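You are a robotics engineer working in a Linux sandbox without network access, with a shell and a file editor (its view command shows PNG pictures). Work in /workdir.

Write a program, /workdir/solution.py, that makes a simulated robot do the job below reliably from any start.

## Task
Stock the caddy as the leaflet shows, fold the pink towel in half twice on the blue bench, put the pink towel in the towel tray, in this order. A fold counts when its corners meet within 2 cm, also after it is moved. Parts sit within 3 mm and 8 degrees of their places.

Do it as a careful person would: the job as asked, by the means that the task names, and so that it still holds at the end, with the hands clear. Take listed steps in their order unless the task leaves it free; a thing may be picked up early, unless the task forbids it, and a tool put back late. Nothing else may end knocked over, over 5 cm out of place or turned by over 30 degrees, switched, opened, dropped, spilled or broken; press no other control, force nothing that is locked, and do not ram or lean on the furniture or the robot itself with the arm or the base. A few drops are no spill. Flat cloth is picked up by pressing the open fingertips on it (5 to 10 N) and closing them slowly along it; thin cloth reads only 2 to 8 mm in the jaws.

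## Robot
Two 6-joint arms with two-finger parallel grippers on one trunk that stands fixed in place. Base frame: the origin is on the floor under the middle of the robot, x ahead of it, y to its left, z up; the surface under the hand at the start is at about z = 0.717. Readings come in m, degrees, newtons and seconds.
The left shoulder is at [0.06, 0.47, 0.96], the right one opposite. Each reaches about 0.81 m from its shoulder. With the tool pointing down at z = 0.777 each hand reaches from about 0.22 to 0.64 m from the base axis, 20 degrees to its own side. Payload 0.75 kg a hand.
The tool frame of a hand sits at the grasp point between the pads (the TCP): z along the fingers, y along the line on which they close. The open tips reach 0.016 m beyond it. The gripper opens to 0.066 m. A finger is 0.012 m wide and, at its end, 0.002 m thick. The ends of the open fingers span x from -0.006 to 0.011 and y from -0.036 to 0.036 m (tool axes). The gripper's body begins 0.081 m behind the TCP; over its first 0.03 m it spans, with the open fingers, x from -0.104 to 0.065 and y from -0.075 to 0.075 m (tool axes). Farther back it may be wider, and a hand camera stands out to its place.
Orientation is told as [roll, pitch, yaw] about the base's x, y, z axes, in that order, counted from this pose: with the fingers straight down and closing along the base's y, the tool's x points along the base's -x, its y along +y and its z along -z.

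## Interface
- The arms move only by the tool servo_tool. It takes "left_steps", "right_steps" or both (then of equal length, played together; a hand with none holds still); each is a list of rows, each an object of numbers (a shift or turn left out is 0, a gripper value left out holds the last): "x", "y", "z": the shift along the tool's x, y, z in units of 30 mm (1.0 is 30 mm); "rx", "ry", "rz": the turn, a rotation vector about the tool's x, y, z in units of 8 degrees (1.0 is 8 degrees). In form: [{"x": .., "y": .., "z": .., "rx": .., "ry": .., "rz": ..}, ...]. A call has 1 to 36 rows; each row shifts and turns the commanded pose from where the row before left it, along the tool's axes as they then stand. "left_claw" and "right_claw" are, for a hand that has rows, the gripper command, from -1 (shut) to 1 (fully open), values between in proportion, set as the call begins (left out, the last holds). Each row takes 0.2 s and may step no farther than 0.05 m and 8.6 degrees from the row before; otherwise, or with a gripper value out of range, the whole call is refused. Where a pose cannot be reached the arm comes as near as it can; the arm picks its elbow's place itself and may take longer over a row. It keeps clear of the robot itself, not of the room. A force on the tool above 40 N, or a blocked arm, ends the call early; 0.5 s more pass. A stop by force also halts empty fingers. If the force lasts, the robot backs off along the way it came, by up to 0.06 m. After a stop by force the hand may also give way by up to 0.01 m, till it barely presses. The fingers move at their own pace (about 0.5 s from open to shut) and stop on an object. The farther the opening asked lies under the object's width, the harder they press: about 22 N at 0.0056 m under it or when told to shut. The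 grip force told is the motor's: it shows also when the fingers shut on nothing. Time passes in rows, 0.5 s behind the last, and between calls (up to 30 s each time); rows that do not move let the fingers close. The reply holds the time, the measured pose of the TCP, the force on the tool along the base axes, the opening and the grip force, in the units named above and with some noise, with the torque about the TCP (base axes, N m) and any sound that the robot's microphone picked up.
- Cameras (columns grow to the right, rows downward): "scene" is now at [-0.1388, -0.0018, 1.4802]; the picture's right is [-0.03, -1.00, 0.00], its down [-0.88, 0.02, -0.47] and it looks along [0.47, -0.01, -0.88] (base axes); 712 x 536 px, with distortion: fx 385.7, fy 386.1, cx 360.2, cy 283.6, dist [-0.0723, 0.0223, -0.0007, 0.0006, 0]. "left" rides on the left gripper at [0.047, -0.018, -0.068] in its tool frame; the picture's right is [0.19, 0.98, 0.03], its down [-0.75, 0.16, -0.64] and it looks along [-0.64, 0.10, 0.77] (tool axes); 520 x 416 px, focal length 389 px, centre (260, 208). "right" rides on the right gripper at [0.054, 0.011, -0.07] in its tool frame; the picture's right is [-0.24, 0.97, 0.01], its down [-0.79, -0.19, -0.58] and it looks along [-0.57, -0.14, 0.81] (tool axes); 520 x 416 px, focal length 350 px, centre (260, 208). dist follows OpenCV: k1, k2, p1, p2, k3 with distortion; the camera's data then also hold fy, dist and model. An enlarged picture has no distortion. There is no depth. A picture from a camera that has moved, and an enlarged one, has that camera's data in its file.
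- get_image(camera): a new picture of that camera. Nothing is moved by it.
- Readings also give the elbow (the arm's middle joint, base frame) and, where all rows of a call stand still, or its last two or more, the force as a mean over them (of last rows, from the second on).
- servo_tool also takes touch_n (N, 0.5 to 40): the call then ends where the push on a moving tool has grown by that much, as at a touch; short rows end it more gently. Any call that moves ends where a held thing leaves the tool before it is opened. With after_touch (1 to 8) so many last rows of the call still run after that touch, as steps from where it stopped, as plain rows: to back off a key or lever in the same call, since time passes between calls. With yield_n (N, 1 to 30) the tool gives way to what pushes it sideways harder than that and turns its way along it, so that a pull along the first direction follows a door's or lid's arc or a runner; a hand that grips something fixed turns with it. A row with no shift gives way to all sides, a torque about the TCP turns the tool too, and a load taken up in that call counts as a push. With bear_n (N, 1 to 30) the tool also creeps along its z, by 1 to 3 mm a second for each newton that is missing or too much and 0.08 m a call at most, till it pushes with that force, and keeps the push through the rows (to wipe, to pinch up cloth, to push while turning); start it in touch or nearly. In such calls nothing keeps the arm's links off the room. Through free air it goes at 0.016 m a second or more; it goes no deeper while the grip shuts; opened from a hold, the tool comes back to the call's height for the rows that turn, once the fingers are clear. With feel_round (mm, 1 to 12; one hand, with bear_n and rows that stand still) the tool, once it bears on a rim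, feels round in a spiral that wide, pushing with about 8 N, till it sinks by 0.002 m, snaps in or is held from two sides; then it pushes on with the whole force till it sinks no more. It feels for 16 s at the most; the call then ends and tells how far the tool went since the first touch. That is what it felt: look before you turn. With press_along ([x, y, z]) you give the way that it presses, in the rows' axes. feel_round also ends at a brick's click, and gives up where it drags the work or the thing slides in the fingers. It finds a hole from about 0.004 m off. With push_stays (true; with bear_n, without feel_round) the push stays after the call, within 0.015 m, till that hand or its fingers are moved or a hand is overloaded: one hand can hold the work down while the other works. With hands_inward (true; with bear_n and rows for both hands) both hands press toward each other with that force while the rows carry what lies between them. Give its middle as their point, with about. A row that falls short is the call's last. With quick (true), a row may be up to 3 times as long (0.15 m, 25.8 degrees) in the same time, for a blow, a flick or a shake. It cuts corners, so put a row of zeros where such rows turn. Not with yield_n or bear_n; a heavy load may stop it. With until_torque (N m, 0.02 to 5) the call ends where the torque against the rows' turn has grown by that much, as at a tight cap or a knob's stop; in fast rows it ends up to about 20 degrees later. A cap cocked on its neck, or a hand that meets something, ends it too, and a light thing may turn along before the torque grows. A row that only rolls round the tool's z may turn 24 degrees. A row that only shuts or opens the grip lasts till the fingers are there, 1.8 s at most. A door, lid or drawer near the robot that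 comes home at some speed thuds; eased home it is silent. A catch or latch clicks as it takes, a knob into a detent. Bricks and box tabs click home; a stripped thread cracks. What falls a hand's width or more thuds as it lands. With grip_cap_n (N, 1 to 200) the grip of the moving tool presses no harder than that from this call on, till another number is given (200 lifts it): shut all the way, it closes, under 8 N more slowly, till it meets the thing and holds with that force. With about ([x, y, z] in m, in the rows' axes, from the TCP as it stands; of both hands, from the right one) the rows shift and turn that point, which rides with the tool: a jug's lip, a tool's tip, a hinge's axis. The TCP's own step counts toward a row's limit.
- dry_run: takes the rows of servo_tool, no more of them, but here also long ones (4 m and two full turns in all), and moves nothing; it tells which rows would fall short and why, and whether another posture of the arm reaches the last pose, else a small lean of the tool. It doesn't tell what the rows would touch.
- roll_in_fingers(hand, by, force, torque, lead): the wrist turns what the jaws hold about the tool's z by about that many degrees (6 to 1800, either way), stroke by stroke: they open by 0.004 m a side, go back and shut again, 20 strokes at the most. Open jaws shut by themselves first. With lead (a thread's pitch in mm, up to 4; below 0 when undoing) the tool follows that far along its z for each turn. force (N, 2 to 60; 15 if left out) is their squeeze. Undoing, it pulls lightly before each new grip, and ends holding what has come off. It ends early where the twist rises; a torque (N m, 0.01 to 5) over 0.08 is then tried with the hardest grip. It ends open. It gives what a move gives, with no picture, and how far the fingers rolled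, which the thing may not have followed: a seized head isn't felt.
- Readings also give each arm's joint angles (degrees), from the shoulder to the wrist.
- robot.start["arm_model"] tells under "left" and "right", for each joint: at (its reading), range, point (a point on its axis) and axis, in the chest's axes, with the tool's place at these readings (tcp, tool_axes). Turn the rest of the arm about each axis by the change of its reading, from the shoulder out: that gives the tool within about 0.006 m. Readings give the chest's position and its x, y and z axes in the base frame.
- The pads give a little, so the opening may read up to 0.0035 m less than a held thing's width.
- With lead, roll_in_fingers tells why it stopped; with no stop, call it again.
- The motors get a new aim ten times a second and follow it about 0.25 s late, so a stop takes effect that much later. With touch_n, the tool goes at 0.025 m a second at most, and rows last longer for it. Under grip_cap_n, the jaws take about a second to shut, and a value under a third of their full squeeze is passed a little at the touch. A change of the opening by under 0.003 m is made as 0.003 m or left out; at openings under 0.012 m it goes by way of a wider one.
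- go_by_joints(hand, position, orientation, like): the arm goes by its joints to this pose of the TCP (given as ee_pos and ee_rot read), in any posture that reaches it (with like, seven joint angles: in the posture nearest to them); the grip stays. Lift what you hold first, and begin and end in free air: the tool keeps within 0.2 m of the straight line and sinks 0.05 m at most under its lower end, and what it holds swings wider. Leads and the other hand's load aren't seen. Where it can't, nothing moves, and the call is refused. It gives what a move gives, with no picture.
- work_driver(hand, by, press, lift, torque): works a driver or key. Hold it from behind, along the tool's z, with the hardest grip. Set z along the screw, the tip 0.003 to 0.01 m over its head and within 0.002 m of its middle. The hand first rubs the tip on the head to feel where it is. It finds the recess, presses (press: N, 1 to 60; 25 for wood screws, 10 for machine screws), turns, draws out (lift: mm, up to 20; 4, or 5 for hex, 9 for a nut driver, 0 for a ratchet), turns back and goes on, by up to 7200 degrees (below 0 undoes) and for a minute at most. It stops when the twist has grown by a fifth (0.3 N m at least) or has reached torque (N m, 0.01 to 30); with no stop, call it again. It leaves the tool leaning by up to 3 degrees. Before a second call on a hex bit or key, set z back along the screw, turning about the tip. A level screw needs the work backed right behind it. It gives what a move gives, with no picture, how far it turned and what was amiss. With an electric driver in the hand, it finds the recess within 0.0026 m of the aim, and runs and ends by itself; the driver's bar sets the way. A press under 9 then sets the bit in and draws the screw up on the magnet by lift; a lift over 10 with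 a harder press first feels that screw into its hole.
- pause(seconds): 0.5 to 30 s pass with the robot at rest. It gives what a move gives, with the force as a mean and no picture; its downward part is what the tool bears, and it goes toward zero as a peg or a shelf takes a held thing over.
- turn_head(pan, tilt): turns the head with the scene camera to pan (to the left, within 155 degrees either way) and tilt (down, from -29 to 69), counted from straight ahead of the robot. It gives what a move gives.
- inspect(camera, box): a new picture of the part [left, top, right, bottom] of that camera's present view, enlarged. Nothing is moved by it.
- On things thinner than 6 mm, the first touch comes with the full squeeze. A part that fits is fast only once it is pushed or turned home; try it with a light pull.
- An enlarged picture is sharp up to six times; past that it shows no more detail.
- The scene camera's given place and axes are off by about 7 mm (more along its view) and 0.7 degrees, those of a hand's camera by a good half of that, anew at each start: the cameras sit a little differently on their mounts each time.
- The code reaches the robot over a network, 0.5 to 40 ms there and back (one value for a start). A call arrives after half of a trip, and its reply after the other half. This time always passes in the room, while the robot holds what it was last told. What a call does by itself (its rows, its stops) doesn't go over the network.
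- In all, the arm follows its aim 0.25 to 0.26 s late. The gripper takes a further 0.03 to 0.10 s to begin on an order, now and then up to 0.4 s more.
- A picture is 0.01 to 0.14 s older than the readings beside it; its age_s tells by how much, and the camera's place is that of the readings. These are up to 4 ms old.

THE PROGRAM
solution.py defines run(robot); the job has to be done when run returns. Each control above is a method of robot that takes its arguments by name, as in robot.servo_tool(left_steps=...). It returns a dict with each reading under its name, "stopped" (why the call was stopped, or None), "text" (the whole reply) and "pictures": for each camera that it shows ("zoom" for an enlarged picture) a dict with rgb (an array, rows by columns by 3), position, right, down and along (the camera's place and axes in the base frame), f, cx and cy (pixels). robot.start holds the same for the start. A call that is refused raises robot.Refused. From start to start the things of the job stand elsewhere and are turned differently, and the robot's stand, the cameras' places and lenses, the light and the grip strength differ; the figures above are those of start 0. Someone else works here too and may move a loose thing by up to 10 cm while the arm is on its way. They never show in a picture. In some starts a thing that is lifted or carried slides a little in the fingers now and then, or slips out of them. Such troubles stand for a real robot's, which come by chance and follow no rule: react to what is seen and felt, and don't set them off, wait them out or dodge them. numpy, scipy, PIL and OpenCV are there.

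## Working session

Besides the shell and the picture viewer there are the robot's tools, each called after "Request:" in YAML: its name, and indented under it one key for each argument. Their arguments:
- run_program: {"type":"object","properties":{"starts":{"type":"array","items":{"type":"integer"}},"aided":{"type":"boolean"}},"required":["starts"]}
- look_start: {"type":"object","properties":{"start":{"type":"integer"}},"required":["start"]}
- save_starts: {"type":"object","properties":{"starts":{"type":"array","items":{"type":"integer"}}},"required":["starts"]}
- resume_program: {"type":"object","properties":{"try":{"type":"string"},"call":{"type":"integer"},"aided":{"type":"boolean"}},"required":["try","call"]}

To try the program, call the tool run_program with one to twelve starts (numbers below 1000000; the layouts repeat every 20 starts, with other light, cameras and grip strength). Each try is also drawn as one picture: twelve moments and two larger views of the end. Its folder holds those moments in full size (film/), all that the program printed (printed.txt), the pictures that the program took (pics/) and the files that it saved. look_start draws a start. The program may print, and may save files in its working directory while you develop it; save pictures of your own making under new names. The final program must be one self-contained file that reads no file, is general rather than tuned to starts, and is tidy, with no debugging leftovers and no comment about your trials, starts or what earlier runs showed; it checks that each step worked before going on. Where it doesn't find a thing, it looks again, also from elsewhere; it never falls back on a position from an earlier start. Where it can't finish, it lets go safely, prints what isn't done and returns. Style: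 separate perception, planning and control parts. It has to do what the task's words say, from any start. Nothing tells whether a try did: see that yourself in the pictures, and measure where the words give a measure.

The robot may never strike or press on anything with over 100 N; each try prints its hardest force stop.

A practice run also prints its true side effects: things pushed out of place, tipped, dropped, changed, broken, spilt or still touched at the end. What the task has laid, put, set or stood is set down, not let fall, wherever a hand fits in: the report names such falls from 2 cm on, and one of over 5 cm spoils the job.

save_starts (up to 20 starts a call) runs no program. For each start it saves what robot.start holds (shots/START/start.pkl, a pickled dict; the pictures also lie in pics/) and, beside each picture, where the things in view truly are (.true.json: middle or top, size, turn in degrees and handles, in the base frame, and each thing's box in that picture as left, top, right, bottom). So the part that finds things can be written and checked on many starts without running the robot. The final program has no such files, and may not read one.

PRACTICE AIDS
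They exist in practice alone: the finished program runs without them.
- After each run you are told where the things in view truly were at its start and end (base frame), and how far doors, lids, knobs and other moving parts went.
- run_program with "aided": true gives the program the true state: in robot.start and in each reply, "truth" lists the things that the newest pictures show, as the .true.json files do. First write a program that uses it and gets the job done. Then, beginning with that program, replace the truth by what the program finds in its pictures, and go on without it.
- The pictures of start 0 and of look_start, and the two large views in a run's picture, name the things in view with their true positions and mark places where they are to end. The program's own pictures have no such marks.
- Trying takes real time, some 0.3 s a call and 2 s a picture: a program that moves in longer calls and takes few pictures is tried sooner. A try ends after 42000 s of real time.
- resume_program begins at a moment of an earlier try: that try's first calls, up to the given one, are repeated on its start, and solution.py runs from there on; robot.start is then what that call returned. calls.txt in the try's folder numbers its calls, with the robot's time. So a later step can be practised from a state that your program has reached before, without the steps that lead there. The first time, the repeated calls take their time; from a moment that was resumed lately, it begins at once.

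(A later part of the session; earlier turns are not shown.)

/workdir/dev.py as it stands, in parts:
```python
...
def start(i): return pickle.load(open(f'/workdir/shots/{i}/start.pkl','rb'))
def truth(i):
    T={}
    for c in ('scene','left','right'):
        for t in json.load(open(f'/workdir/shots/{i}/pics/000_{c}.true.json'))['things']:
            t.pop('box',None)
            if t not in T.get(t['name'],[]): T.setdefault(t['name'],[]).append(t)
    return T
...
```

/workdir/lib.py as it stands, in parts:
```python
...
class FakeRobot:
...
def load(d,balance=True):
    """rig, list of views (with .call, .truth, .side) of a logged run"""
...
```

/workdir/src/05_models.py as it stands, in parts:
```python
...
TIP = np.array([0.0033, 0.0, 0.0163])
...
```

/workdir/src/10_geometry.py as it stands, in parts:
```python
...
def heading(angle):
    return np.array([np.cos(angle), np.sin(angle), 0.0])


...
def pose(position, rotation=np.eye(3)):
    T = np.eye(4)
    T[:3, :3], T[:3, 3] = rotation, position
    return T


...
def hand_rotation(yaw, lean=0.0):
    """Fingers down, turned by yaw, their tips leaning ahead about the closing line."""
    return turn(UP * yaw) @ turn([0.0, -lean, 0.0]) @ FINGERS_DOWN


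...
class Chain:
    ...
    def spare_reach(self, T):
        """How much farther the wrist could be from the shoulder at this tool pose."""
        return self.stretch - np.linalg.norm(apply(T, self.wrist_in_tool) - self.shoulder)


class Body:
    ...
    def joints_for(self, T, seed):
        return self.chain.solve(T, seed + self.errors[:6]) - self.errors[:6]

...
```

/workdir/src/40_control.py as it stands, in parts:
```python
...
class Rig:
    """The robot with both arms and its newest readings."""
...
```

```bash
cd /workdir && cat src/40_control.py src/50_task.py; cat dev.py mont.py
```

```text
# ======================================================================
# Control
# ======================================================================

# Friction: a joint trails its command by its play, which grows with each metre that the arm
# is stretched out; so does the shoulder's droop.
PLAY = np.radians([0.25, 0.2, 0.4, 0.15, 0.15, 0.15])
PLAY_PER_METRE = np.radians([0.0, 1.0, 0.0, 0.0, 0.0, 0.0])
DROOP_PER_METRE = np.radians([0.0, -1.2, 0.0, 0.0, 0.0, 0.0])
# The share of a joint's miss that is added to its later commands.
LEARNING = np.array([0.6, 0.7, 0.7, 0.4, 0.4, 0.4])
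MOST_ROWS = 36


class Failure(Exception):
    """A step of the job could not be done."""


class Arm:
    """One arm. Poses given to it and by it are true ones, as far as it is calibrated."""

    def __init__(self, rig, side):
        self.rig, self.side = rig, side
        start = rig.robot.start
        chest = pose(start["chest position"],
                     Rotation.from_matrix(np.array(start["chest axes"]).T).as_matrix())
        self.body = Body(Chain(start["arm_model"][side], chest),
                         inverse(self.reading()) @ told_camera(start["pictures"][side]))
        self.command = self.reading()
        self.bias = np.zeros(6)
        self.balance = np.ones(3)

    def read(self, name):
        return self.rig.state[f"{self.side}_{name}"]

    def reading(self):
        rotation = Rotation.from_euler("xyz", self.read("ee_rot"), degrees=True).as_matrix()
        return pose(self.read("ee_pos"), rotation @ FINGERS_DOWN)

    def joints(self):
        chain = self.body.chain
        return chain.solve(self.reading(), np.radians(self.read("joint angles"))[chain.used])

    def where(self):
        return self.body.tool(self.joints())

    def opening(self):
        return self.read("finger_gap")

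    def view_of(self, picture):
        return View(picture, self.body, self.joints(), self.opening(), self.balance)

    def look(self):
        return self.view_of(self.rig.robot.get_image(camera=self.side)["pictures"][self.side])

    def friction(self, T):
        """Each joint's play with the hand at this pose, and the middle of that play."""
        stretch = flat_distance(T[:3, 3], self.body.chain.shoulder)
        return PLAY + PLAY_PER_METRE * stretch, self.bias + DROOP_PER_METRE * stretch

    def commands_for(self, path):
        """Commanded poses that take the hand along a path, leading each joint by its play."""
        q = self.joints()
        lead = self.body.chain.solve(self.command, q) - q - self.friction(self.command)[1]
        commands = []
        for T in path:
            before, q = q, self.body.joints_for(T, q)
            play, middle = self.friction(T)
            lead = np.clip(np.clip(lead, -play, play) + 5 * (q - before), -play, play)
            commands.append(self.body.chain.forward(q + middle + lead))
        return commands

    def learn(self, target):
        q = self.joints()
        miss = np.clip(self.body.joints_for(target, q) - q, -0.012, 0.012)
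        self.bias = self.bias + LEARNING * miss

    def move(self, *stops, speed=0.17, rest=1, opening=None, free=True, **options):
        """Goes through the stops in straight lines; False if the move was cut short."""
        path = trace_path([self.where(), *stops], speed)
        whole = self.rig.play({self: self.commands_for(path + path[-1:] * rest)},
                              {self: opening}, **options)
        if whole and free:
            self.learn(path[-1])
        return whole

    def grip(self, opening, rest=2, **options):
        return self.rig.play({self: [self.command] * rest}, {self: opening}, **options)

    def miss(self, target, point):
        """How far a point of the tool is beside its target, and how far above it."""
        error = apply(self.where(), point) - apply(target, point)
        return float(np.hypot(*error[:2])), float(error[2])

    def press(self, target, point):
        """Goes gently down to a target that may be blocked; how far above it the hand stays."""
        self.move(target, speed=0.03, free=False)
        short = self.miss(target, point)[1]
        self.learn(shifted(target, UP * short))
        return short

    def lower(self, target, heights):
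        """Comes down over a target in stages, each of which corrects the one before."""
        return all(self.move(shifted(target, UP * height), speed=0.03 + 1.5 * (height - heights[-1]))
                   for height in heights)


def trace_path(stops, speed):
    """Poses, one for each row, along straight lines through the stops."""
    path = []
    for A, B in zip(stops, stops[1:]):
        swing = 4 * np.linalg.norm(rotvec(A[:3, :3].T @ between(A, B, 0.25)[:3, :3]))
        rows = max(np.linalg.norm(B[:3, 3] - A[:3, 3]) / (0.2 * speed), swing / np.radians(6.5), 1)
        rows = int(np.ceil(rows))
        path += [between(A, B, (k + 1) / rows) for k in range(rows)]
    return path


def row_between(A, B):
    step = inverse(A) @ B
    values = np.r_[step[:3, 3] / 0.03, np.degrees(rotvec(step[:3, :3])) / 8]
    return dict(zip(("x", "y", "z", "rx", "ry", "rz"), map(float, values)))


def rows_needed(A, B):
    step = inverse(A) @ B
    return int(max(np.linalg.norm(step[:3, 3]) / 0.048,
                   np.linalg.norm(rotvec(step[:3, :3])) / np.radians(8.3))) + 1


class Rig:
    """The robot with both arms and its newest readings."""

    def __init__(self, robot):
        self.robot, self.state = robot, robot.start
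        self.left, self.right = Arm(self, "left"), Arm(self, "right")

    def play(self, commands, openings, **options):
        """Plays equally long lists of commanded poses; False if that was cut short."""
        arms = list(commands)
        steps, last = [], [arm.command for arm in arms]
        for poses in zip(*commands.values()):
            count = max(rows_needed(A, B) for A, B in zip(last, poses))
            steps += [[between(A, B, (k + 1) / count) for A, B in zip(last, poses)]
                      for k in range(count)]
            last = poses
        return all(self._call(arms, steps[first:first + MOST_ROWS], openings, options)
                   for first in range(0, len(steps), MOST_ROWS))

    def _call(self, arms, steps, openings, options):
        call = dict(options)
        for arm, poses in zip(arms, zip(*steps)):
            call[f"{arm.side}_steps"] = [row_between(A, B)
                                         for A, B in zip((arm.command, *poses), poses)]
            if openings.get(arm) is not None:
                share = np.clip(openings[arm] / FULL_OPENING, 0, 1)
                call[f"{arm.side}_claw"] = float(2 * share - 1)
        self.state = self.robot.servo_tool(**call)
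        whole = not self.state["stopped"] and "out of reach" not in self.state["text"]
        for arm, last in zip(arms, steps[-1]):
            arm.command = last
            if not whole:
                arm.command, arm.bias = arm.reading(), np.zeros(6)
        return whole


# ======================================================================
# The job
# ======================================================================

# Distance, yaw, lean and roll of the looks at the caddy that calibrate the left arm.
CALIBRATION_LOOKS = ((0.40, 0, 10, 0), (0.30, -70, 0, 0), (0.27, -40, -18, 0), (0.30, 0, -8, -18),
                     (0.24, 0, 0, 0), (0.27, 80, -8, 0), (0.33, 35, 10, 10))
# The same for looks at the board, each after its target in the caddy's frame.
BOARD_LOOKS = ((-0.17, 0.0, 0.40, 0, -22, 0), (-0.22, 0.06, 0.33, 0, -25, 6),
               (-0.22, -0.06, 0.33, 0, -25, -6), (-0.14, 0.0, 0.34, -40, 0, 0))
PART_GRIP = 18
# Where a part is tried, relative to the middle of its hole.
ENTRY_TRIES = (*np.zeros((3, 3)), *(0.0018 * circle(4)), *(0.003 * circle(6)))


def look_at(arm, target, distance, yaw, lean, roll, lowest):
    """Takes the camera to a view of the target, the hand no lower than this, and looks."""
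    T = viewpoint(arm.body, target, distance, yaw, lean, roll)
    T[2, 3] = max(T[2, 3], lowest)
    arm.move(within_reach(arm.body, T), rest=4)
    return arm.look()


def search_caddy(arm, view, height, scale=1.0):
    """A view that shows the caddy, this one or another, and the caddy as it is seen there."""
    lookouts = [pose([0.33, y, height + 0.3], hand_rotation(0.0, np.radians(lean)))
                for lean in (-5, -25) for y in (0.32, 0.2, 0.44, 0.0)]
    while True:
        caddy = find_caddy(view, height, scale)
        if caddy:
            return view, caddy
        if not lookouts:
            raise Failure("the caddy was not found")
        arm.move(within_reach(arm.body, lookouts.pop(0)), rest=4)
        view = arm.look()


class Stocking:
    """Fills the caddy with one arm."""

    def __init__(self, arm):
        self.arm, self.body = arm, arm.body
        self.caddy, self.loose, self.filled = None, [], []

    def seated(self):
        return [self.caddy.part_in(hole) for hole in self.filled]

    def parts(self):
        return self.loose + self.seated()

    def clear_height(self):
        """Above the tops of all parts."""
        return self.caddy.board_height + 0.080 * self.caddy.scale + 0.014

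    def measure(self):
        """Finds the caddy and the parts, and calibrates the arm on them."""
        arm, height = self.arm, TOLD_BENCH_HEIGHT + 0.03
        for farther in (0.0, 0.03, -0.02):
            view, caddy = search_caddy(arm, arm.look(), height)
            arm.balance = arm.balance * board_balance(view, caddy)
            middle = view.on_level(view.project(caddy.frame[:3, 3]), height)
            views = [look_at(arm, middle, distance + farther, *angles, height + 0.12)
                     for distance, *angles in CALIBRATION_LOOKS]
            found = [(v, v.project(seen.point(RING_CENTRES)))
                     for v in (view, *views) if (seen := find_caddy(v, height))]
            if len(found) < 6:
                continue
            self.caddy, miss = calibrate_on_caddy(self.body, views, found, caddy)
            note("calib", len(found), miss, np.degrees(self.body.errors[:6]), self.body.errors[6:] * 1e3, self.caddy.scale, self.caddy.frame[:3, 3] * 1e3)
            if miss < 2.0:
                board_views = self.survey()
                self.caddy, miss = calibrate_on_caddy(self.body, views + board_views, found,
                                                      self.caddy, self.loose)
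                note("calib", len(found), miss, np.degrees(self.body.errors[:6]), self.body.errors[6:] * 1e3, self.caddy.scale, self.caddy.frame[:3, 3] * 1e3)
                KEEP['left'] = self.body.errors; KEEP['caddy'] = (self.caddy.frame, self.caddy.scale); KEEP['left_balance'] = arm.balance
                return self.read_board(board_views)
            self.body.errors = np.zeros(12)
        raise Failure("the caddy could not be measured")

    def find_caddy_again(self):
        """After somebody has moved it."""
        caddy = self.caddy
        for distance in (0.42, 0.28):
            view = look_at(self.arm, caddy.point([0.03, 0, 0]), distance, 0, -10, 0,
                           self.clear_height() + 0.09)
            view, seen = search_caddy(self.arm, view, caddy.top, caddy.scale)
            middle = view.on_level(view.project(seen.frame[:3, 3]), caddy.top)
            caddy = levelled(Caddy(pose(middle, seen.frame[:3, :3]), caddy.scale))
        self.caddy = caddy

    def survey(self):
        yaw = np.degrees(bearing(self.caddy.frame[:3, 0]))
        views = [look_at(self.arm, apply(self.caddy.frame, [x, y, 0]), distance, yaw + turned, *tilt,
                         self.clear_height() + 0.04)
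                 for x, y, distance, turned, *tilt in BOARD_LOOKS]
        self.read_board(views)
        return views

    def read_board(self, views):
        wanted = [KINDS[hole[0]] for hole in HOLES if hole not in self.filled]
        self.loose = find_parts(views, self.caddy, wanted, self.seated())

    def over(self, T, below=0.0):
        """The pose lifted clear of the parts' tops; what is held hangs this far below the tips."""
        return shifted(T, UP * max(0.0, self.clear_height() + below - apply(T, TIP)[2]))

    def run(self):
        self.measure()
        for step in LEAFLET_STEPS:
            setbacks = 0
            while holes := [h for h in HOLES if KINDS[h[0]] in step and h not in self.filled]:
                try:
                    self.transfer(*plan_step(self.body, self.caddy, holes, self.loose, self.seated())[1:])
                except Failure as failure:
                    note("FAIL", failure)
                    self.arm.grip(self.arm.opening() + 0.008)
                    self.arm.move(self.over(self.arm.where()), speed=0.08)
                    self.arm.grip(FULL_OPENING)
                    setbacks += 1
                    if setbacks > 3:
                        raise
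                    self.survey()

    def transfer(self, part, hole):
        if part is None:
            raise Failure("a part was not found")
        self.loose.remove(part)
        part, grasp = self.approach(part, hole)
        held = self.take(part, grasp)
        held = self.carry(held, grasp, hole)
        held = self.enter(held, grasp, hole)
        self.set_down(held, grasp, hole)
        self.check_seat(hole)
        self.filled.append(hole)

    def approach(self, part, hole):
        """Looks at the part from close by, and plans the grasp on what is seen."""
        grasp = plan_grasp(self.body, part, self.caddy.seat(hole), self.parts())
        hover = self.over(drawn_back(hand_on(part, grasp.take_yaw, grasp.lean)))
        self.arm.move(hover, rest=3, opening=FULL_OPENING)
        fit = fit_part(part, [self.arm.look()], standing_freedom(part.kind), self.parts())
        note(part.kind.name, np.degrees([grasp.take_yaw, grasp.set_yaw, grasp.lean]).round(), "hover", fit.agreeing, fit.sought, (fit.part.foot - part.foot) * 1e3)
        if fit.share < 0.4:
            raise Failure(f"the {part.kind.name} is not where it was")
        return fit.part, plan_grasp(self.body, fit.part, self.caddy.seat(hole), self.parts())

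    def take(self, part, grasp):
        arm, hand = self.arm, hand_on(part, grasp.take_yaw, grasp.lean)
        arm.move(self.over(hand), opening=opening_for(part, hand, TAKING_PLAY))
        over = part.foot[2] + part.height + 0.005 - apply(hand, TIP)[2]
        arm.lower(hand, (over + 0.012, over, 0.007, 0.0))
        note("at grasp", np.array(arm.miss(hand, TIP)) * 1e3)
        arm.grip(0.0, rest=4, grip_cap_n=PART_GRIP)
        return self.see_in_hand(part.at(inverse(arm.where()) @ part.frame), arm.look())

    def check_hold(self, held):
        if not -0.005 < self.arm.opening() - held.width(np.eye(4)) < 0.003:
            raise Failure(f"the {held.kind.name} is not in the hand")

    def see_in_hand(self, held, view):
        self.check_hold(held)
        fit = fit_held_part(held, view, self.parts())
        new = fit.part
        note("in hand", fit.agreeing, fit.sought, "heart", (new.heart - held.heart) * 1e3, "foot", (new.foot - held.foot) * 1e3, "tilt", np.degrees((view.tool @ new.frame)[:2, 2]))
        return fit.part if fit.share > 0.3 else held

    def hand_for(self, held, grasp, hole):
        """The hand's pose with the held part seated in its hole."""
        seat = self.caddy.seat(hole)
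        turned = grasp.set_yaw - yaw_of(seat @ inverse(held.frame))
        if any(held.kind.core):
            turned -= wrap(turned, np.pi)
        return seat @ pose(np.zeros(3), turn(UP * turned)) @ inverse(held.frame)

    def carry(self, held, grasp, hole):
        arm, below = self.arm, np.linalg.norm(held.foot - TIP)
        arm.move(self.over(arm.where(), below), speed=0.06, rest=0)
        for _ in range(3):
            self.check_hold(held)
            arm.move(self.over(drawn_back(self.hand_for(held, grasp, hole)), below), rest=3)
            view = arm.look()
            held = self.see_in_hand(held, view)
            caddy = track_caddy(view, self.caddy, self.seated(),
                                [held.at(view.tool @ held.frame), *self.loose])
            if caddy:
                self.caddy = caddy
                arm.move(self.over(self.hand_for(held, grasp, hole), below))
                return held
            self.find_caddy_again()
        raise Failure("the caddy is not where it was seen")

    def enter(self, held, grasp, hole):
        """Brings the part's foot into the mouth of its hole; on the rim, lifts and tries again."""
        arm, depth = self.arm, HOLE_DEPTH * self.caddy.scale
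        arm.lower(self.hand_for(held, grasp, hole), depth + np.array([0.035, 0.016]))
        for aside in ENTRY_TRIES:
            held = self.see_in_hand(held, arm.look())
            rim = shifted(self.hand_for(held, grasp, hole), aside + UP * depth)
            arm.lower(rim, (0.004,))
            for _ in range(3):
                self.check_hold(held)
                short = arm.press(shifted(rim, -0.007 * UP), held.foot)
                note("entering", (apply(arm.where(), held.foot) - apply(rim, held.foot)) * 1e3, arm.read("force"))
                if short < 0.003:
                    break
            held = self.see_in_hand(held, arm.look())
            if apply(arm.where(), held.foot)[2] < self.caddy.top - 0.004:
                return held
            arm.move(shifted(arm.where(), 0.014 * UP), speed=0.05)
        raise Failure(f"the {held.kind.name} does not go into its hole")

    def set_down(self, held, grasp, hole):
        arm, home = self.arm, self.hand_for(held, grasp, hole)
        for _ in range(4):
            short = arm.press(shifted(home, -0.002 * UP), held.foot)
            note("home", (apply(arm.where(), held.foot) - apply(home, held.foot)) * 1e3, arm.read("force"))
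            if short < 0.004:
                break
        arm.grip(opening_for(held, np.eye(4), RELEASE_PLAY), rest=3)
        arm.move(shifted(home, UP * 0.012), speed=0.04)
        arm.move(self.over(home), speed=0.08)

    def check_seat(self, hole):
        self.arm.move(drawn_back(self.arm.where()), rest=4, opening=FULL_OPENING)
        part = self.caddy.part_in(hole)
        fit = fit_part(part, [self.arm.look()], [0.004, 0.004, 0.003, 0, 0, 0], self.parts())
        note("seated", fit.agreeing, fit.sought, (fit.part.foot - part.foot) * 1e3)


import json,pickle,numpy as np,cv2
from scipy.spatial.transform import Rotation as Rot
from mont import mont
np.set_printoptions(precision=4,suppress=True,linewidth=200)
def start(i): return pickle.load(open(f'/workdir/shots/{i}/start.pkl','rb'))
def truth(i):
    T={}
    for c in ('scene','left','right'):
        for t in json.load(open(f'/workdir/shots/{i}/pics/000_{c}.true.json'))['things']:
            t.pop('box',None)
            if t not in T.get(t['name'],[]): T.setdefault(t['name'],[]).append(t)
    return T
def rmat(rpy): return Rot.from_euler('xyz',rpy,degrees=True).as_matrix()@np.diag([-1.,1,-1])
def proj(p,X):
    R=np.array([p['right'],p['down'],p['along']]);c=(np.asarray(X)-p['position'])@R.T
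    x,y=c[...,0]/c[...,2],c[...,1]/c[...,2]
    if 'dist' in p:
        k1,k2,p1,p2,k3=p['dist'];r=x*x+y*y;g=1+k1*r+k2*r*r+k3*r**3
        x,y=x*g+2*p1*x*y+p2*(r+2*x*x),y*g+p1*(r+2*y*y)+2*p2*x*y
    return np.stack([p['f']*x+p['cx'],p.get('fy',p['f'])*y+p['cy']],-1)
import sys,cv2,numpy as np
def mont(ims,cols,out,w=None,labels=None):
    ims=[cv2.imread(i) if isinstance(i,str) else i for i in ims]
    if w: ims=[cv2.resize(i,(w,int(i.shape[0]*w/i.shape[1])),interpolation=cv2.INTER_AREA) for i in ims]
    H=max(i.shape[0] for i in ims);W=max(i.shape[1] for i in ims)
    rows=-(-len(ims)//cols);M=np.zeros((rows*H,cols*W,3),np.uint8)
    for k,i in enumerate(ims):
        y,x=k//cols*H,k%cols*W
        M[y:y+i.shape[0],x:x+i.shape[1]]=i
        if labels: cv2.putText(M,labels[k],(x+3,y+14),0,0.5,(0,255,255),1)
    cv2.imwrite(out,M)
if __name__=='__main__':
    f=sys.argv[4:]
    mont(f,int(sys.argv[2]),sys.argv[1],int(sys.argv[3]) or None,[x.split('/')[-1][:-4] for x in f])
```

```bash
cd /workdir && ls runs | tail -20; for s in 4 7 18; do echo == $s; grep -E '!!|FAIL|hover|seated' runs/012_start$s/out.txt | cut -c1-150 | uniq -f2 | head -45; done
```

```text
007_start18
008_start0
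008_start10
008_start14
008_start18
009_start0
009_start18
010_start0
010_start18
011_start0
011_start16
011_start18
012_start1
012_start13
012_start18
012_start2
012_start4
012_start5
012_start6
012_start7
== 4
[26 47s] polish tub [26.0 -21.0 0.0] hover 68 93 [-0.4 -0.2 0.2]
[38 62s] !! None {'left hand out of reach, approached as far as the arm can': 'row 3 (row 3: joint 2 at its end (1 is at the shoulder); short by 0.012
[48 73s] !! None {'left hand out of reach, approached as far as the arm can': 'row 3 (row 3: joint 2 at its end (1 is at the shoulder); short by 0.007
[50 76s] !! None {'left hand out of reach, approached as far as the arm can': 'row 1 (row 1: joint 2 at its end (1 is at the shoulder); short by 0.005
[68 92s] seated 45 45 [-0.2 1.4 0.1]
[70 94s] mouthwash beaker [-37.0 -15.0 0.0] hover 114 176 [0.1 -0.2 -0.1]
[79 106s] !! stopped in row 4 (left hand): the held thing left the tool; the commanded pose is now the measured one {}
[80 106s] FAIL the mouthwash beaker is not in the hand
[93 124s] mouthwash beaker [-32.0 -15.0 0.0] hover 122 176 [0.2 -0.1 -0.2]
[117 151s] seated 112 117 [0.4 -0.5 0.2]
[119 154s] microbrush tube [-24.0 -30.0 8.0] hover 105 114 [0.1 0.4 0.2]
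[143 181s] seated 91 94 [-0.7 0.2 -0.1]
[145 184s] brushing timer [-19.0 -56.0 0.0] hover 66 82 [0.8 -0.3 -0.2]
[170 211s] seated 56 60 [0.3 -0.2 -0.6]
[172 216s] floss dispenser [37.0 -7.0 0.0] hover 86 88 [0.4 0.4 -0.6]
[195 242s] seated 27 28 [0.1 -0.3 -0.7]
[197 245s] varnish bottle [-30.0 70.0 8.0] hover 125 130 [-0.5 0.4 0.4]
[206 256s] !! stopped in row 3 (left hand): the held thing left the tool; the commanded pose is now the measured one {}
[207 256s] FAIL the varnish bottle is not in the hand
[220 272s] varnish bottle [-42.0 -24.0 0.0] hover 91 120 [-0.0 0.3 0.8]
[228 282s] !! stopped in row 7 (left hand): the held thing left the tool; the commanded pose is now the measured one {}
[228 282s] FAIL the varnish bottle is not in the hand
[241 299s] varnish bottle [-42.0 -24.0 0.0] hover 95 125 [-0.5 0.2 0.5]
[264 325s] seated 64 64 [-0.5 0.5 1.2]
[264 325s] FAIL a part was not found
[278 342s] Traceback (most recent call last): //   File "solution.py", line 1464, in run //     _run(spy) //     ~~~~^^^^^ //   File "solution.py", li
== 7
[26 47s] polish tub [-56.0 -13.0 0.0] hover 67 79 [-0.0 0.3 0.2]
[49 73s] seated 54 54 [-0.2 0.3 0.4]
[51 75s] mouthwash beaker [-30.0 -6.0 0.0] hover 125 176 [-0.1 -0.1 -0.3]
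[74 101s] seated 108 118 [0.9 0.3 -0.5]
[76 103s] microbrush tube [-3.0 -23.0 0.0] hover 122 123 [-0.1 0.3 0.2]
[99 128s] seated 90 91 [-0.4 0.2 0.4]
[101 131s] brushing timer [-21.0 -38.0 0.0] hover 62 81 [0.0 0.1 -0.5]
[124 156s] seated 60 64 [0.5 -0.0 0.0]
[126 159s] floss dispenser [-54.0 2.0 0.0] hover 90 90 [0.3 0.3 -0.2]
[152 190s] seated 30 30 [-0.0 0.0 -0.5]
[154 193s] varnish bottle [-36.0 79.0 8.0] hover 114 127 [-0.4 0.3 0.2]
[177 220s] seated 54 54 [0.3 -1.1 1.0]
[179 225s] varnish bottle [-25.0 -76.0 0.0] hover 97 123 [-0.3 0.4 0.4]
[202 252s] seated 78 79 [-0.3 0.7 1.7]
[204 255s] mixing pot [-45.0 59.0 16.0] hover 133 148 [0.7 -0.5 -0.9]
[227 283s] seated 83 83 [0.2 1.0 -1.4]
[229 287s] mixing pot [-14.0 -76.0 0.0] hover 117 148 [1.8 -0.1 0.5]
[238 300s] !! stopped in row 7 (left hand): the held thing left the tool; the commanded pose is now the measured one {}
[239 300s] FAIL the mixing pot is not in the hand
[250 314s] FAIL a part was not found
[275 343s] Traceback (most recent call last): //   File "solution.py", line 1464, in run //     _run(spy) //     ~~~~^^^^^ //   File "solution.py", li
== 18
[26 46s] polish tub [-19.0 -13.0 16.0] hover 68 96 [-0.1 -0.2 0.1]
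[49 72s] seated 57 57 [0.3 0.0 0.1]
[51 74s] mouthwash beaker [-25.0 -7.0 8.0] hover 115 172 [-0.2 0.2 1.4]
[76 101s] seated 104 119 [0.6 -0.7 -0.7]
[78 104s] microbrush tube [-19.0 -21.0 16.0] hover 123 128 [0.2 -0.4 0.1]
[101 129s] seated 93 94 [-0.5 0.2 1.1]
[103 131s] brushing timer [-16.0 -47.0 16.0] hover 73 87 [0.2 -0.3 -0.1]
[126 156s] seated 61 64 [-0.1 -0.7 0.4]
[128 162s] floss dispenser [35.0 -7.0 0.0] hover 81 86 [-0.2 -0.3 0.2]
[154 190s] seated 29 29 [0.1 -0.0 0.1]
[156 193s] varnish bottle [-29.0 69.0 8.0] hover 116 125 [-0.4 0.0 0.5]
[179 220s] seated 52 53 [0.6 -0.4 1.3]
[181 224s] varnish bottle [-8.0 -95.0 0.0] hover 96 118 [-0.4 -0.2 0.3]
[204 251s] seated 77 77 [0.2 1.2 1.7]
[206 254s] mixing pot [-30.0 51.0 16.0] hover 130 146 [1.2 -0.9 -0.5]
[215 267s] !! stopped in row 12 (left hand): the held thing left the tool; the commanded pose is now the measured one {}
[216 267s] FAIL the mixing pot is not in the hand
[229 284s] mixing pot [-6.0 -23.0 0.0] hover 125 146 [-0.4 -0.2 -0.2]
[252 311s] seated 92 92 [0.3 -0.4 -0.8]
[252 311s] FAIL a part was not found
[277 340s] Traceback (most recent call last): //   File "solution.py", line 1464, in run //     _run(spy) //     ~~~~^^^^^ //   File "solution.py", li
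```

```bash
cd /workdir && ls runs/012_start7 runs/012_start7/film; cat runs/012_start7/printed.txt | head -20
```

```text
runs/012_start7:
calls.txt
film
film.png
log.pkl
out.txt
pics
printed.txt
solution.py

runs/012_start7/film:
00_0s.png
01_21s.png
02_53s.png
03_71s.png
04_87s.png
05_113s.png
06_134s.png
07_170s.png
08_200s.png
09_238s.png
10_295s.png
11_343s.png
Traceback (most recent call last):
  File "solution.py", line 1464, in run
    _run(spy)
    ~~~~^^^^^
  File "solution.py", line 1436, in run
    Stocking(rig.left).run()
    ~~~~~~~~~~~~~~~~~~~~~~^^
  File "solution.py", line 1316, in run
    self.transfer(*plan_step(self.body, self.caddy, holes, self.loose, self.seated())[1:])
    ~~~~~~~~~~~~~^^^^^^^^^^^^^^^^^^^^^^^^^^^^^^^^^^^^^^^^^^^^^^^^^^^^^^^^^^^^^^^^^^^^^^^^^
  File "solution.py", line 1329, in transfer
    raise Failure("a part was not found")
<run_path>.Failure: a part was not found
```

View /workdir/runs/012_start7/film.png

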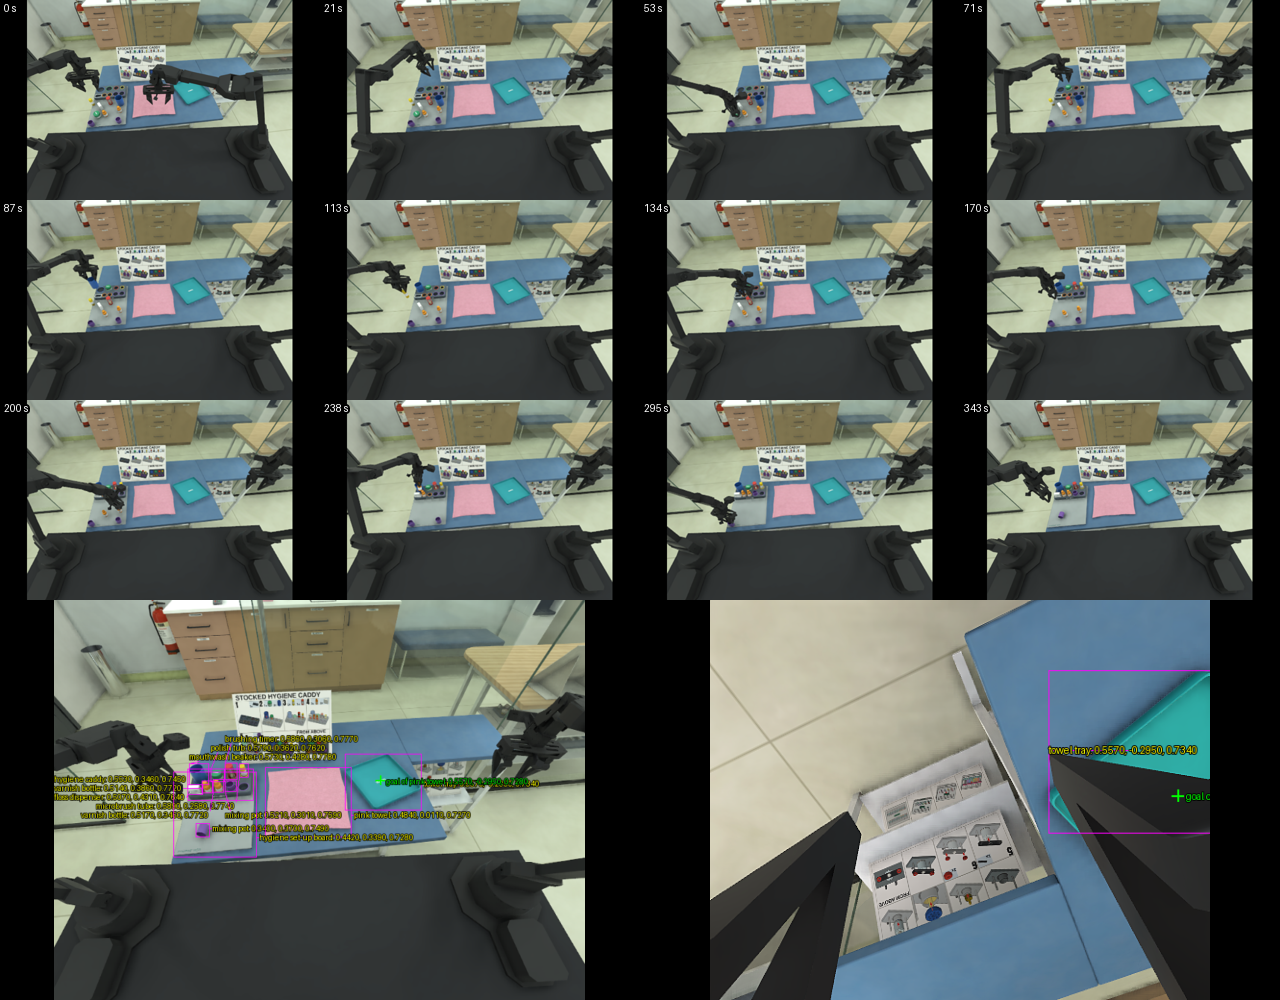

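```bash
cd /workdir && cat > tmp/a.py <<'E'
import sys;sys.path.insert(0,'/workdir')
from lib import *
for s in (4,7,18):
    L=pickle.load(open(f'runs/012_start{s}/log.pkl','rb'))
    for i,(n,k,r) in enumerate(L['calls']):
        if r.get('stopped') and 'held' in r['stopped']:
            for j in range(i-3,i+2):
                n,k,r=L['calls'][j]
                print(s,j+1,n,len(k.get('left_steps',[])),r.get('t'),r.get('left_ee_pos'),r.get('left_finger_gap'),r.get('left_grip_force'),(r.get('stopped') or '')[:18],[ (a,r[a]) for a in r if 'sound' in a or 'hear' in a])
            print()
print(L['calls'][214][2]['text'])
E
python3 tmp/a.py
```

```text
4 76 servo_tool 4 101.5 [0.4419, 0.1776, 0.8] 0.0488 16.2  []
4 77 get_image 0 None None None None  []
4 78 servo_tool 8 104.3 [0.4393, 0.1772, 0.8917] 0.0488 15.9  []
4 79 servo_tool 10 106.1 [0.5085, 0.2694, 0.892] 0.0191 0.0 stopped in row 4 ( []
4 80 get_image 0 None None None None  []

4 203 servo_tool 4 252.3 [0.3881, 0.2821, 0.7826] 0.0238 16.4  []
4 204 get_image 0 None None None None  []
4 205 servo_tool 8 254.5 [0.3884, 0.2824, 0.8736] 0.0238 16.1  []
4 206 servo_tool 19 255.5 [0.4112, 0.2828, 0.8733] 0.0027 0.1 stopped in row 3 ( [('heard', 'thud')]
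4 207 get_image 0 None None None None  []

4 225 servo_tool 3 277.7 [0.375, 0.1873, 0.7795] 0.0371 0.2  []
4 226 servo_tool 4 279.6 [0.375, 0.1872, 0.7791] 0.0238 16.3  []
4 227 get_image 0 None None None None  []
4 228 servo_tool 8 281.9 [0.3757, 0.1879, 0.8494] 0.0008 0.1 stopped in row 7 ( []
4 229 servo_tool 2 283.0 [0.3762, 0.1883, 0.85] 0.0094 0.1  []

7 235 servo_tool 4 294.7 [0.2779, 0.4194, 0.7746] 0.0315 17.1  []
7 236 get_image 0 None None None None  []
7 237 servo_tool 9 297.5 [0.276, 0.4222, 0.8717] 0.0315 16.5  []
7 238 servo_tool 13 299.6 [0.4229, 0.3392, 0.8734] 0.0 2.9 stopped in row 7 ( []
7 239 get_image 0 None None None None  []

18 212 servo_tool 4 261.7 [0.3426, 0.3083, 0.7629] 0.0294 16.1  []
18 213 get_image 0 None None None None  []
18 214 servo_tool 8 263.8 [0.3424, 0.3077, 0.8529] 0.0294 15.8  []
18 215 servo_tool 16 267.3 [0.5501, 0.2607, 0.8482] 0.0 5.7 stopped in row 12  [('heard', 'thud')]
18 216 get_image 0 None None None None  []

t: 267.3
left_ee_pos: [0.5501, 0.2607, 0.8482]
left_ee_rot: [1.6, -15.7, 45.1]
left_force: [1.3, -0.8, 0.0]
left_torque: [-0.03, 0.07, -0.01]
left_finger_gap: 0.0
left_grip_force: 5.7
left_joint angles: [28.9, 40.8, 0.0, 70.3, -16.9, 67.0, 80.5]
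left_elbow: [0.2712, 0.3541, 1.1479]
right_ee_pos: [0.3079, -0.5303, 1.0134]
right_ee_rot: [1.6, 0.2, 0.0]
right_force: [1.1, -0.8, 0.7]
right_torque: [0.02, 0.05, 0.01]
right_finger_gap: 0.066
right_grip_force: 0.0
right_joint angles: [-14.8, -18.5, 0.0, 118.1, 1.5, 81.0, -15.1]
right_elbow: [0.0229, -0.4601, 1.263]
left joints allow a turn about the tool's z of: [250.0, -90.0]
chest position: [0.0, -0.0001, 0.9598]
chest axes: [[1.0, 0.0, 0.0], [0.0, 1.0, 0.0], [0.0, 0.0, 1.0]]
heard: thud
stopped in row 12 (left hand): the held thing left the tool; the commanded pose is now the measured one
```

```bash
cd /workdir && cat > tmp/a.py <<'E'
import sys;sys.path.insert(0,'/workdir')
from lib import *
np.set_printoptions(precision=3,suppress=True,linewidth=200)
for i in range(20):
    T=truth(i);st=start(i)
    t=T['pink towel'][0];r=T['towel tray'][0];c=np.array(t['own_corners']);b=T['blue bench'][0];lf=T['caddy leaflet'][0]
    print(i,c[:,:2].ravel(),'tray',np.array(r['centre'][:2]),r['size'][:2],r['yaw'],'bench',b['yaw'])
rig=Rig(FakeRobot(start(0)))
for a in (rig.left,rig.right):
    ch=a.body.chain;print(ch.shoulder,ch.stretch,ch.wrist_in_tool,np.degrees(ch.limits).ravel())
print(t,r,b,lf)
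L=pickle.load(open(f'runs/012_start4/log.pkl','rb'))
for j in (36,37,47,49): r=L['calls'][j][2];print(r.get('left_joint angles'),[r[k] for k in r if 'reach' in k])
E
python3 tmp/a.py
```

```text
Traceback (most recent call last):
  File "/workdir/tmp/a.py", line 6, in <module>
    t=T['pink towel'][0];r=T['towel tray'][0];c=np.array(t['own_corners']);b=T['blue bench'][0];lf=T['caddy leaflet'][0]
                                                                                                   ~^^^^^^^^^^^^^^^^^
KeyError: 'caddy leaflet'
```

```bash
cd /workdir && sed -i "s/lf=T\['caddy leaflet'\]\[0\]/lf=T.get('caddy leaflet')/" tmp/a.py && python3 tmp/a.py
```

```text
Traceback (most recent call last):
  File "/workdir/tmp/a.py", line 7, in <module>
    print(i,c[:,:2].ravel(),'tray',np.array(r['centre'][:2]),r['size'][:2],r['yaw'],'bench',b['yaw'])
                                            ~^^^^^^^^^^
KeyError: 'centre'
```

```bash
cd /workdir && python3 - <<'E'
from dev import *
print(truth(0)['towel tray'],truth(0)['blue bench'])
E
```

```text
[{'name': 'towel tray', 'top': [0.433, -0.288, 0.721], 'size': [0.207, 0.207], 'yaw': -81.0}, {'name': 'towel tray', 'centre': [0.433, -0.288, 0.728], 'size': [0.216, 0.216, 0.021], 'yaw': -81.0, 'tilt': 0, 'foot_top_z': [0.717, 0.738]}] [{'name': 'blue bench', 'top': [0.592, 0.018, 0.717], 'size': [0.92, 0.68], 'yaw': -88.0}]
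```

```bash
cd /workdir && sed -i "s/r=T\['towel tray'\]\[0\]/r=T['towel tray'][-1]/; s/r\['centre'\]/r.get('centre',r.get('top'))/" tmp/a.py && python3 tmp/a.py
```

```text
0 [ 0.307  0.171  0.315 -0.131  0.619 -0.129  0.611  0.174] tray [ 0.433 -0.288] [0.216, 0.216] -81.0 bench -88.0
1 [ 0.296  0.123  0.335 -0.177  0.637 -0.144  0.598  0.157] tray [ 0.499 -0.364] [0.218, 0.218] -90.0 bench -82.0
2 [ 0.349  0.058  0.394 -0.241  0.694 -0.202  0.65   0.097] tray [ 0.549 -0.36 ] [0.22, 0.22] -98.0 bench -81.0
3 [ 0.316  0.125  0.301 -0.177  0.604 -0.198  0.619  0.104] tray [ 0.455 -0.35 ] [0.238, 0.238] -104.0 bench -92.0
4 [ 0.303  0.113  0.272 -0.188  0.573 -0.225  0.605  0.075] tray [ 0.444 -0.396] [0.213, 0.213] -92.0 bench -96.0
5 [ 0.331  0.134  0.353 -0.168  0.656 -0.152  0.635  0.15 ] tray [ 0.6   -0.324] [0.233, 0.233] -119.0 bench -85.0
6 [ 0.34   0.06   0.383 -0.239  0.684 -0.202  0.642  0.097] tray [ 0.501 -0.406] [0.227, 0.227] -85.0 bench -81.0
7 [ 0.319  0.158  0.337 -0.144  0.64  -0.132  0.622  0.17 ] tray [ 0.557 -0.295] [0.224, 0.224] -66.0 bench -86.0
8 [ 0.286  0.253  0.289 -0.05   0.593 -0.052  0.589  0.251] tray [ 0.557 -0.224] [0.237, 0.237] -74.0 bench -89.0
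9 [ 0.315  0.241  0.325 -0.061  0.629 -0.058  0.619  0.245] tray [ 0.489 -0.211] [0.229, 0.229] -110.0 bench -88.0Traceback (most recent call last):
  File "/workdir/tmp/a.py", line 6, in <module>
    t=T['pink towel'][0];r=T['towel tray'][-1];c=np.array(t['own_corners']);b=T['blue bench'][0];lf=T.get('caddy leaflet')
                           ~^^^^^^^^^^^^^^
KeyError: 'towel tray'
```

```bash
cd /workdir && sed -i "s/r=T\['towel tray'\]\[-1\]/r=T.get('towel tray',[dict(top=[0,0],size=[0],yaw=0)])[-1]/; s/range(20)/range(10,20)/" tmp/a.py && python3 tmp/a.py
```

```text
10 [ 0.304  0.185  0.308 -0.117  0.611 -0.12   0.608  0.183] tray [0 0] [0] 0 bench -89.0
11 [ 0.348  0.198  0.3   -0.1    0.599 -0.154  0.647  0.145] tray [ 0.449 -0.337] [0.237, 0.237] -100.0 bench -99.0
12 [ 0.323  0.104  0.329 -0.198  0.632 -0.199  0.627  0.104] tray [ 0.501 -0.331] [0.22, 0.22] -90.0 bench -89.0
13 [ 0.327  0.07   0.352 -0.231  0.655 -0.212  0.63   0.09 ] tray [ 0.487 -0.42 ] [0.228, 0.228] -86.0 bench -85.0
14 [ 0.332  0.15   0.366 -0.151  0.668 -0.124  0.635  0.177] tray [ 0.567 -0.314] [0.241, 0.241] -80.0 bench -83.0
15 [ 0.344  0.156  0.326 -0.145  0.629 -0.17   0.647  0.132] tray [ 0.498 -0.347] [0.225, 0.225] -84.0 bench -93.0
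16 [ 0.314  0.162  0.299 -0.14   0.602 -0.161  0.617  0.141] tray [ 0.434 -0.321] [0.209, 0.209] -132.0 bench -92.0
17 [ 0.322  0.189  0.315 -0.113  0.618 -0.126  0.625  0.176] tray [ 0.511 -0.298] [0.218, 0.218] -105.0 bench -91.0
18 [ 0.359  0.179  0.323 -0.122  0.624 -0.163  0.66   0.137] tray [ 0.465 -0.328] [0.21, 0.21] -84.0 bench -96.0
19 [ 0.317  0.167  0.347 -0.133  0.638 -0.121  0.62   0.181] tray [ 0.454 -0.232] [0.217, 0.217] -107.0 bench -86.0
[0.06 0.47 0.96] 0.6057962053818006 [ 0.   0.  -0.2] [-175.  175. -104.   70.    2.  178. -175.  175. -105.  126. -175.  175.]
[ 0.06 -0.47  0.96] 0.6058495370214327 [-0.   0.  -0.2] [-175.  175. -104.   70.    2.  178. -175.  175. -105.  126. -175.  175.]
{'name': 'pink towel', 'centre': [0.483, 0.021, 0.732], 'corners': [[0.347, -0.133, 0.737], [0.638, -0.121, 0.731], [0.62, 0.181, 0.731], [0.317, 0.167, 0.731]], 'top_z': 0.76, 'own_corners': [[0.317, 0.167, 0.731], [0.347, -0.133, 0.737], [0.638, -0.121, 0.731], [0.62, 0.181, 0.731]], 'lies_open': 1.0} {'name': 'towel tray', 'centre': [0.454, -0.232, 0.738], 'size': [0.217, 0.217, 0.021], 'yaw': -107.0, 'tilt': 0, 'foot_top_z': [0.728, 0.749]} {'name': 'blue bench', 'top': [0.607, 0.025, 0.728], 'size': [0.92, 0.68], 'yaw': -86.0} None
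[20.4, 64.2, 0.0, 21.8, 0.3, 106.0, -3.1] []
[20.4, 69.2, 0.0, 14.5, 0.1, 107.8, -3.1] ['row 3 (row 3: joint 2 at its end (1 is at the shoulder); short by 0.012 m and 1.0 degrees)']
[19.9, 69.2, 0.0, 22.3, 1.8, 98.9, -4.1] ['row 3 (row 3: joint 2 at its end (1 is at the shoulder); short by 0.007 m and 0.0 degrees)']
[19.9, 68.6, 0.0, 26.2, 2.1, 94.0, -4.1] ['row 1 (row 1: joint 2 at its end (1 is at the shoulder); short by 0.005 m and 0.0 degrees)']
```

```bash
cd /workdir && cat > tmp/a.py <<'E'
import sys;sys.path.insert(0,'/workdir')
from lib import *
rig=Rig(FakeRobot(start(0)));b=rig.left.body
for z in (0.72,0.80,0.87):
  for lean in (0,15,30,40,45,50,60):
    last=None;q=b.chain.home.copy()
    for d in np.arange(0.4,0.8,0.005):
        R=hand_rotation(-0.7,np.radians(lean));T=pose(np.r_[b.chain.shoulder[:2],z]+d*heading(-0.7)-R@TIP,R)
        q=b.joints_for(T,q)
        if b.chain.spare_reach(T)<0.002 or np.degrees(q[1])>67: break
        last=(round(d,3),np.degrees(q).round(),round(b.chain.spare_reach(T),3))
    print(z,lean,last)
E
python3 tmp/a.py; python3 mont.py tmp/m.png 2 640 shots/19/pics/000_scene.png shots/19/pics/000_right.png shots/16/pics/000_scene.png shots/9/pics/000_scene.png
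```

```text
0.72 0 (np.float64(0.58), array([40., 66., 42.,  0., 72., -0.]), np.float64(0.022))
0.72 15 (np.float64(0.635), array([40., 66., 43.,  0., 56., -0.]), np.float64(0.023))
0.72 30 (np.float64(0.68), array([40., 66., 47.,  0., 37., -0.]), np.float64(0.029))
0.72 40 (np.float64(0.7), array([40., 66., 52.,  0., 22., -0.]), np.float64(0.037))
0.72 45 (np.float64(0.71), array([40., 67., 53.,  0., 15., -0.]), np.float64(0.04))
0.72 50 (np.float64(0.715), array([40., 67., 56.,  0.,  7., -0.]), np.float64(0.045))
0.72 60 (np.float64(0.715), array([ 40.,  67.,  63.,  -0., -10.,   0.]), np.float64(0.061))
0.8 0 (np.float64(0.595), array([40., 66., 26.,  0., 88., -0.]), np.float64(0.005))
0.8 15 (np.float64(0.65), array([40., 66., 28.,  0., 71., -0.]), np.float64(0.006))
0.8 30 (np.float64(0.7), array([40., 66., 32.,  0., 52., -0.]), np.float64(0.01))
0.8 40 (np.float64(0.73), array([40., 67., 34.,  0., 39., -0.]), np.float64(0.012))
0.8 45 (np.float64(0.74), array([40., 66., 38.,  0., 31., -0.]), np.float64(0.016))
0.8 50 (np.float64(0.75), array([40., 66., 40.,  0., 24., -0.]), np.float64(0.019))
0.8 60 (np.float64(0.76), array([40., 66., 47.,  0.,  7., -0.]), np.float64(0.029))
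0.87 0 (np.float64(0.585), array([40., 60., 25.,  0., 95., -0.]), np.float64(0.004))
0.87 15 (np.float64(0.64), array([40., 59., 28.,  0., 78., -0.]), np.float64(0.007))
0.87 30 (np.float64(0.7), array([40., 64., 22.,  0., 64., -0.]), np.float64(0.003))
0.87 40 (np.float64(0.735), array([40., 67., 21.,  0., 53., -0.]), np.float64(0.002))
0.87 45 (np.float64(0.745), array([40., 63., 29.,  0., 42., -0.]), np.float64(0.008))
0.87 50 (np.float64(0.76), array([40., 65., 29.,  0., 36., -0.]), np.float64(0.007))
0.87 60 (np.float64(0.78), array([40., 66., 33.,  0., 21., -0.]), np.float64(0.011))
```

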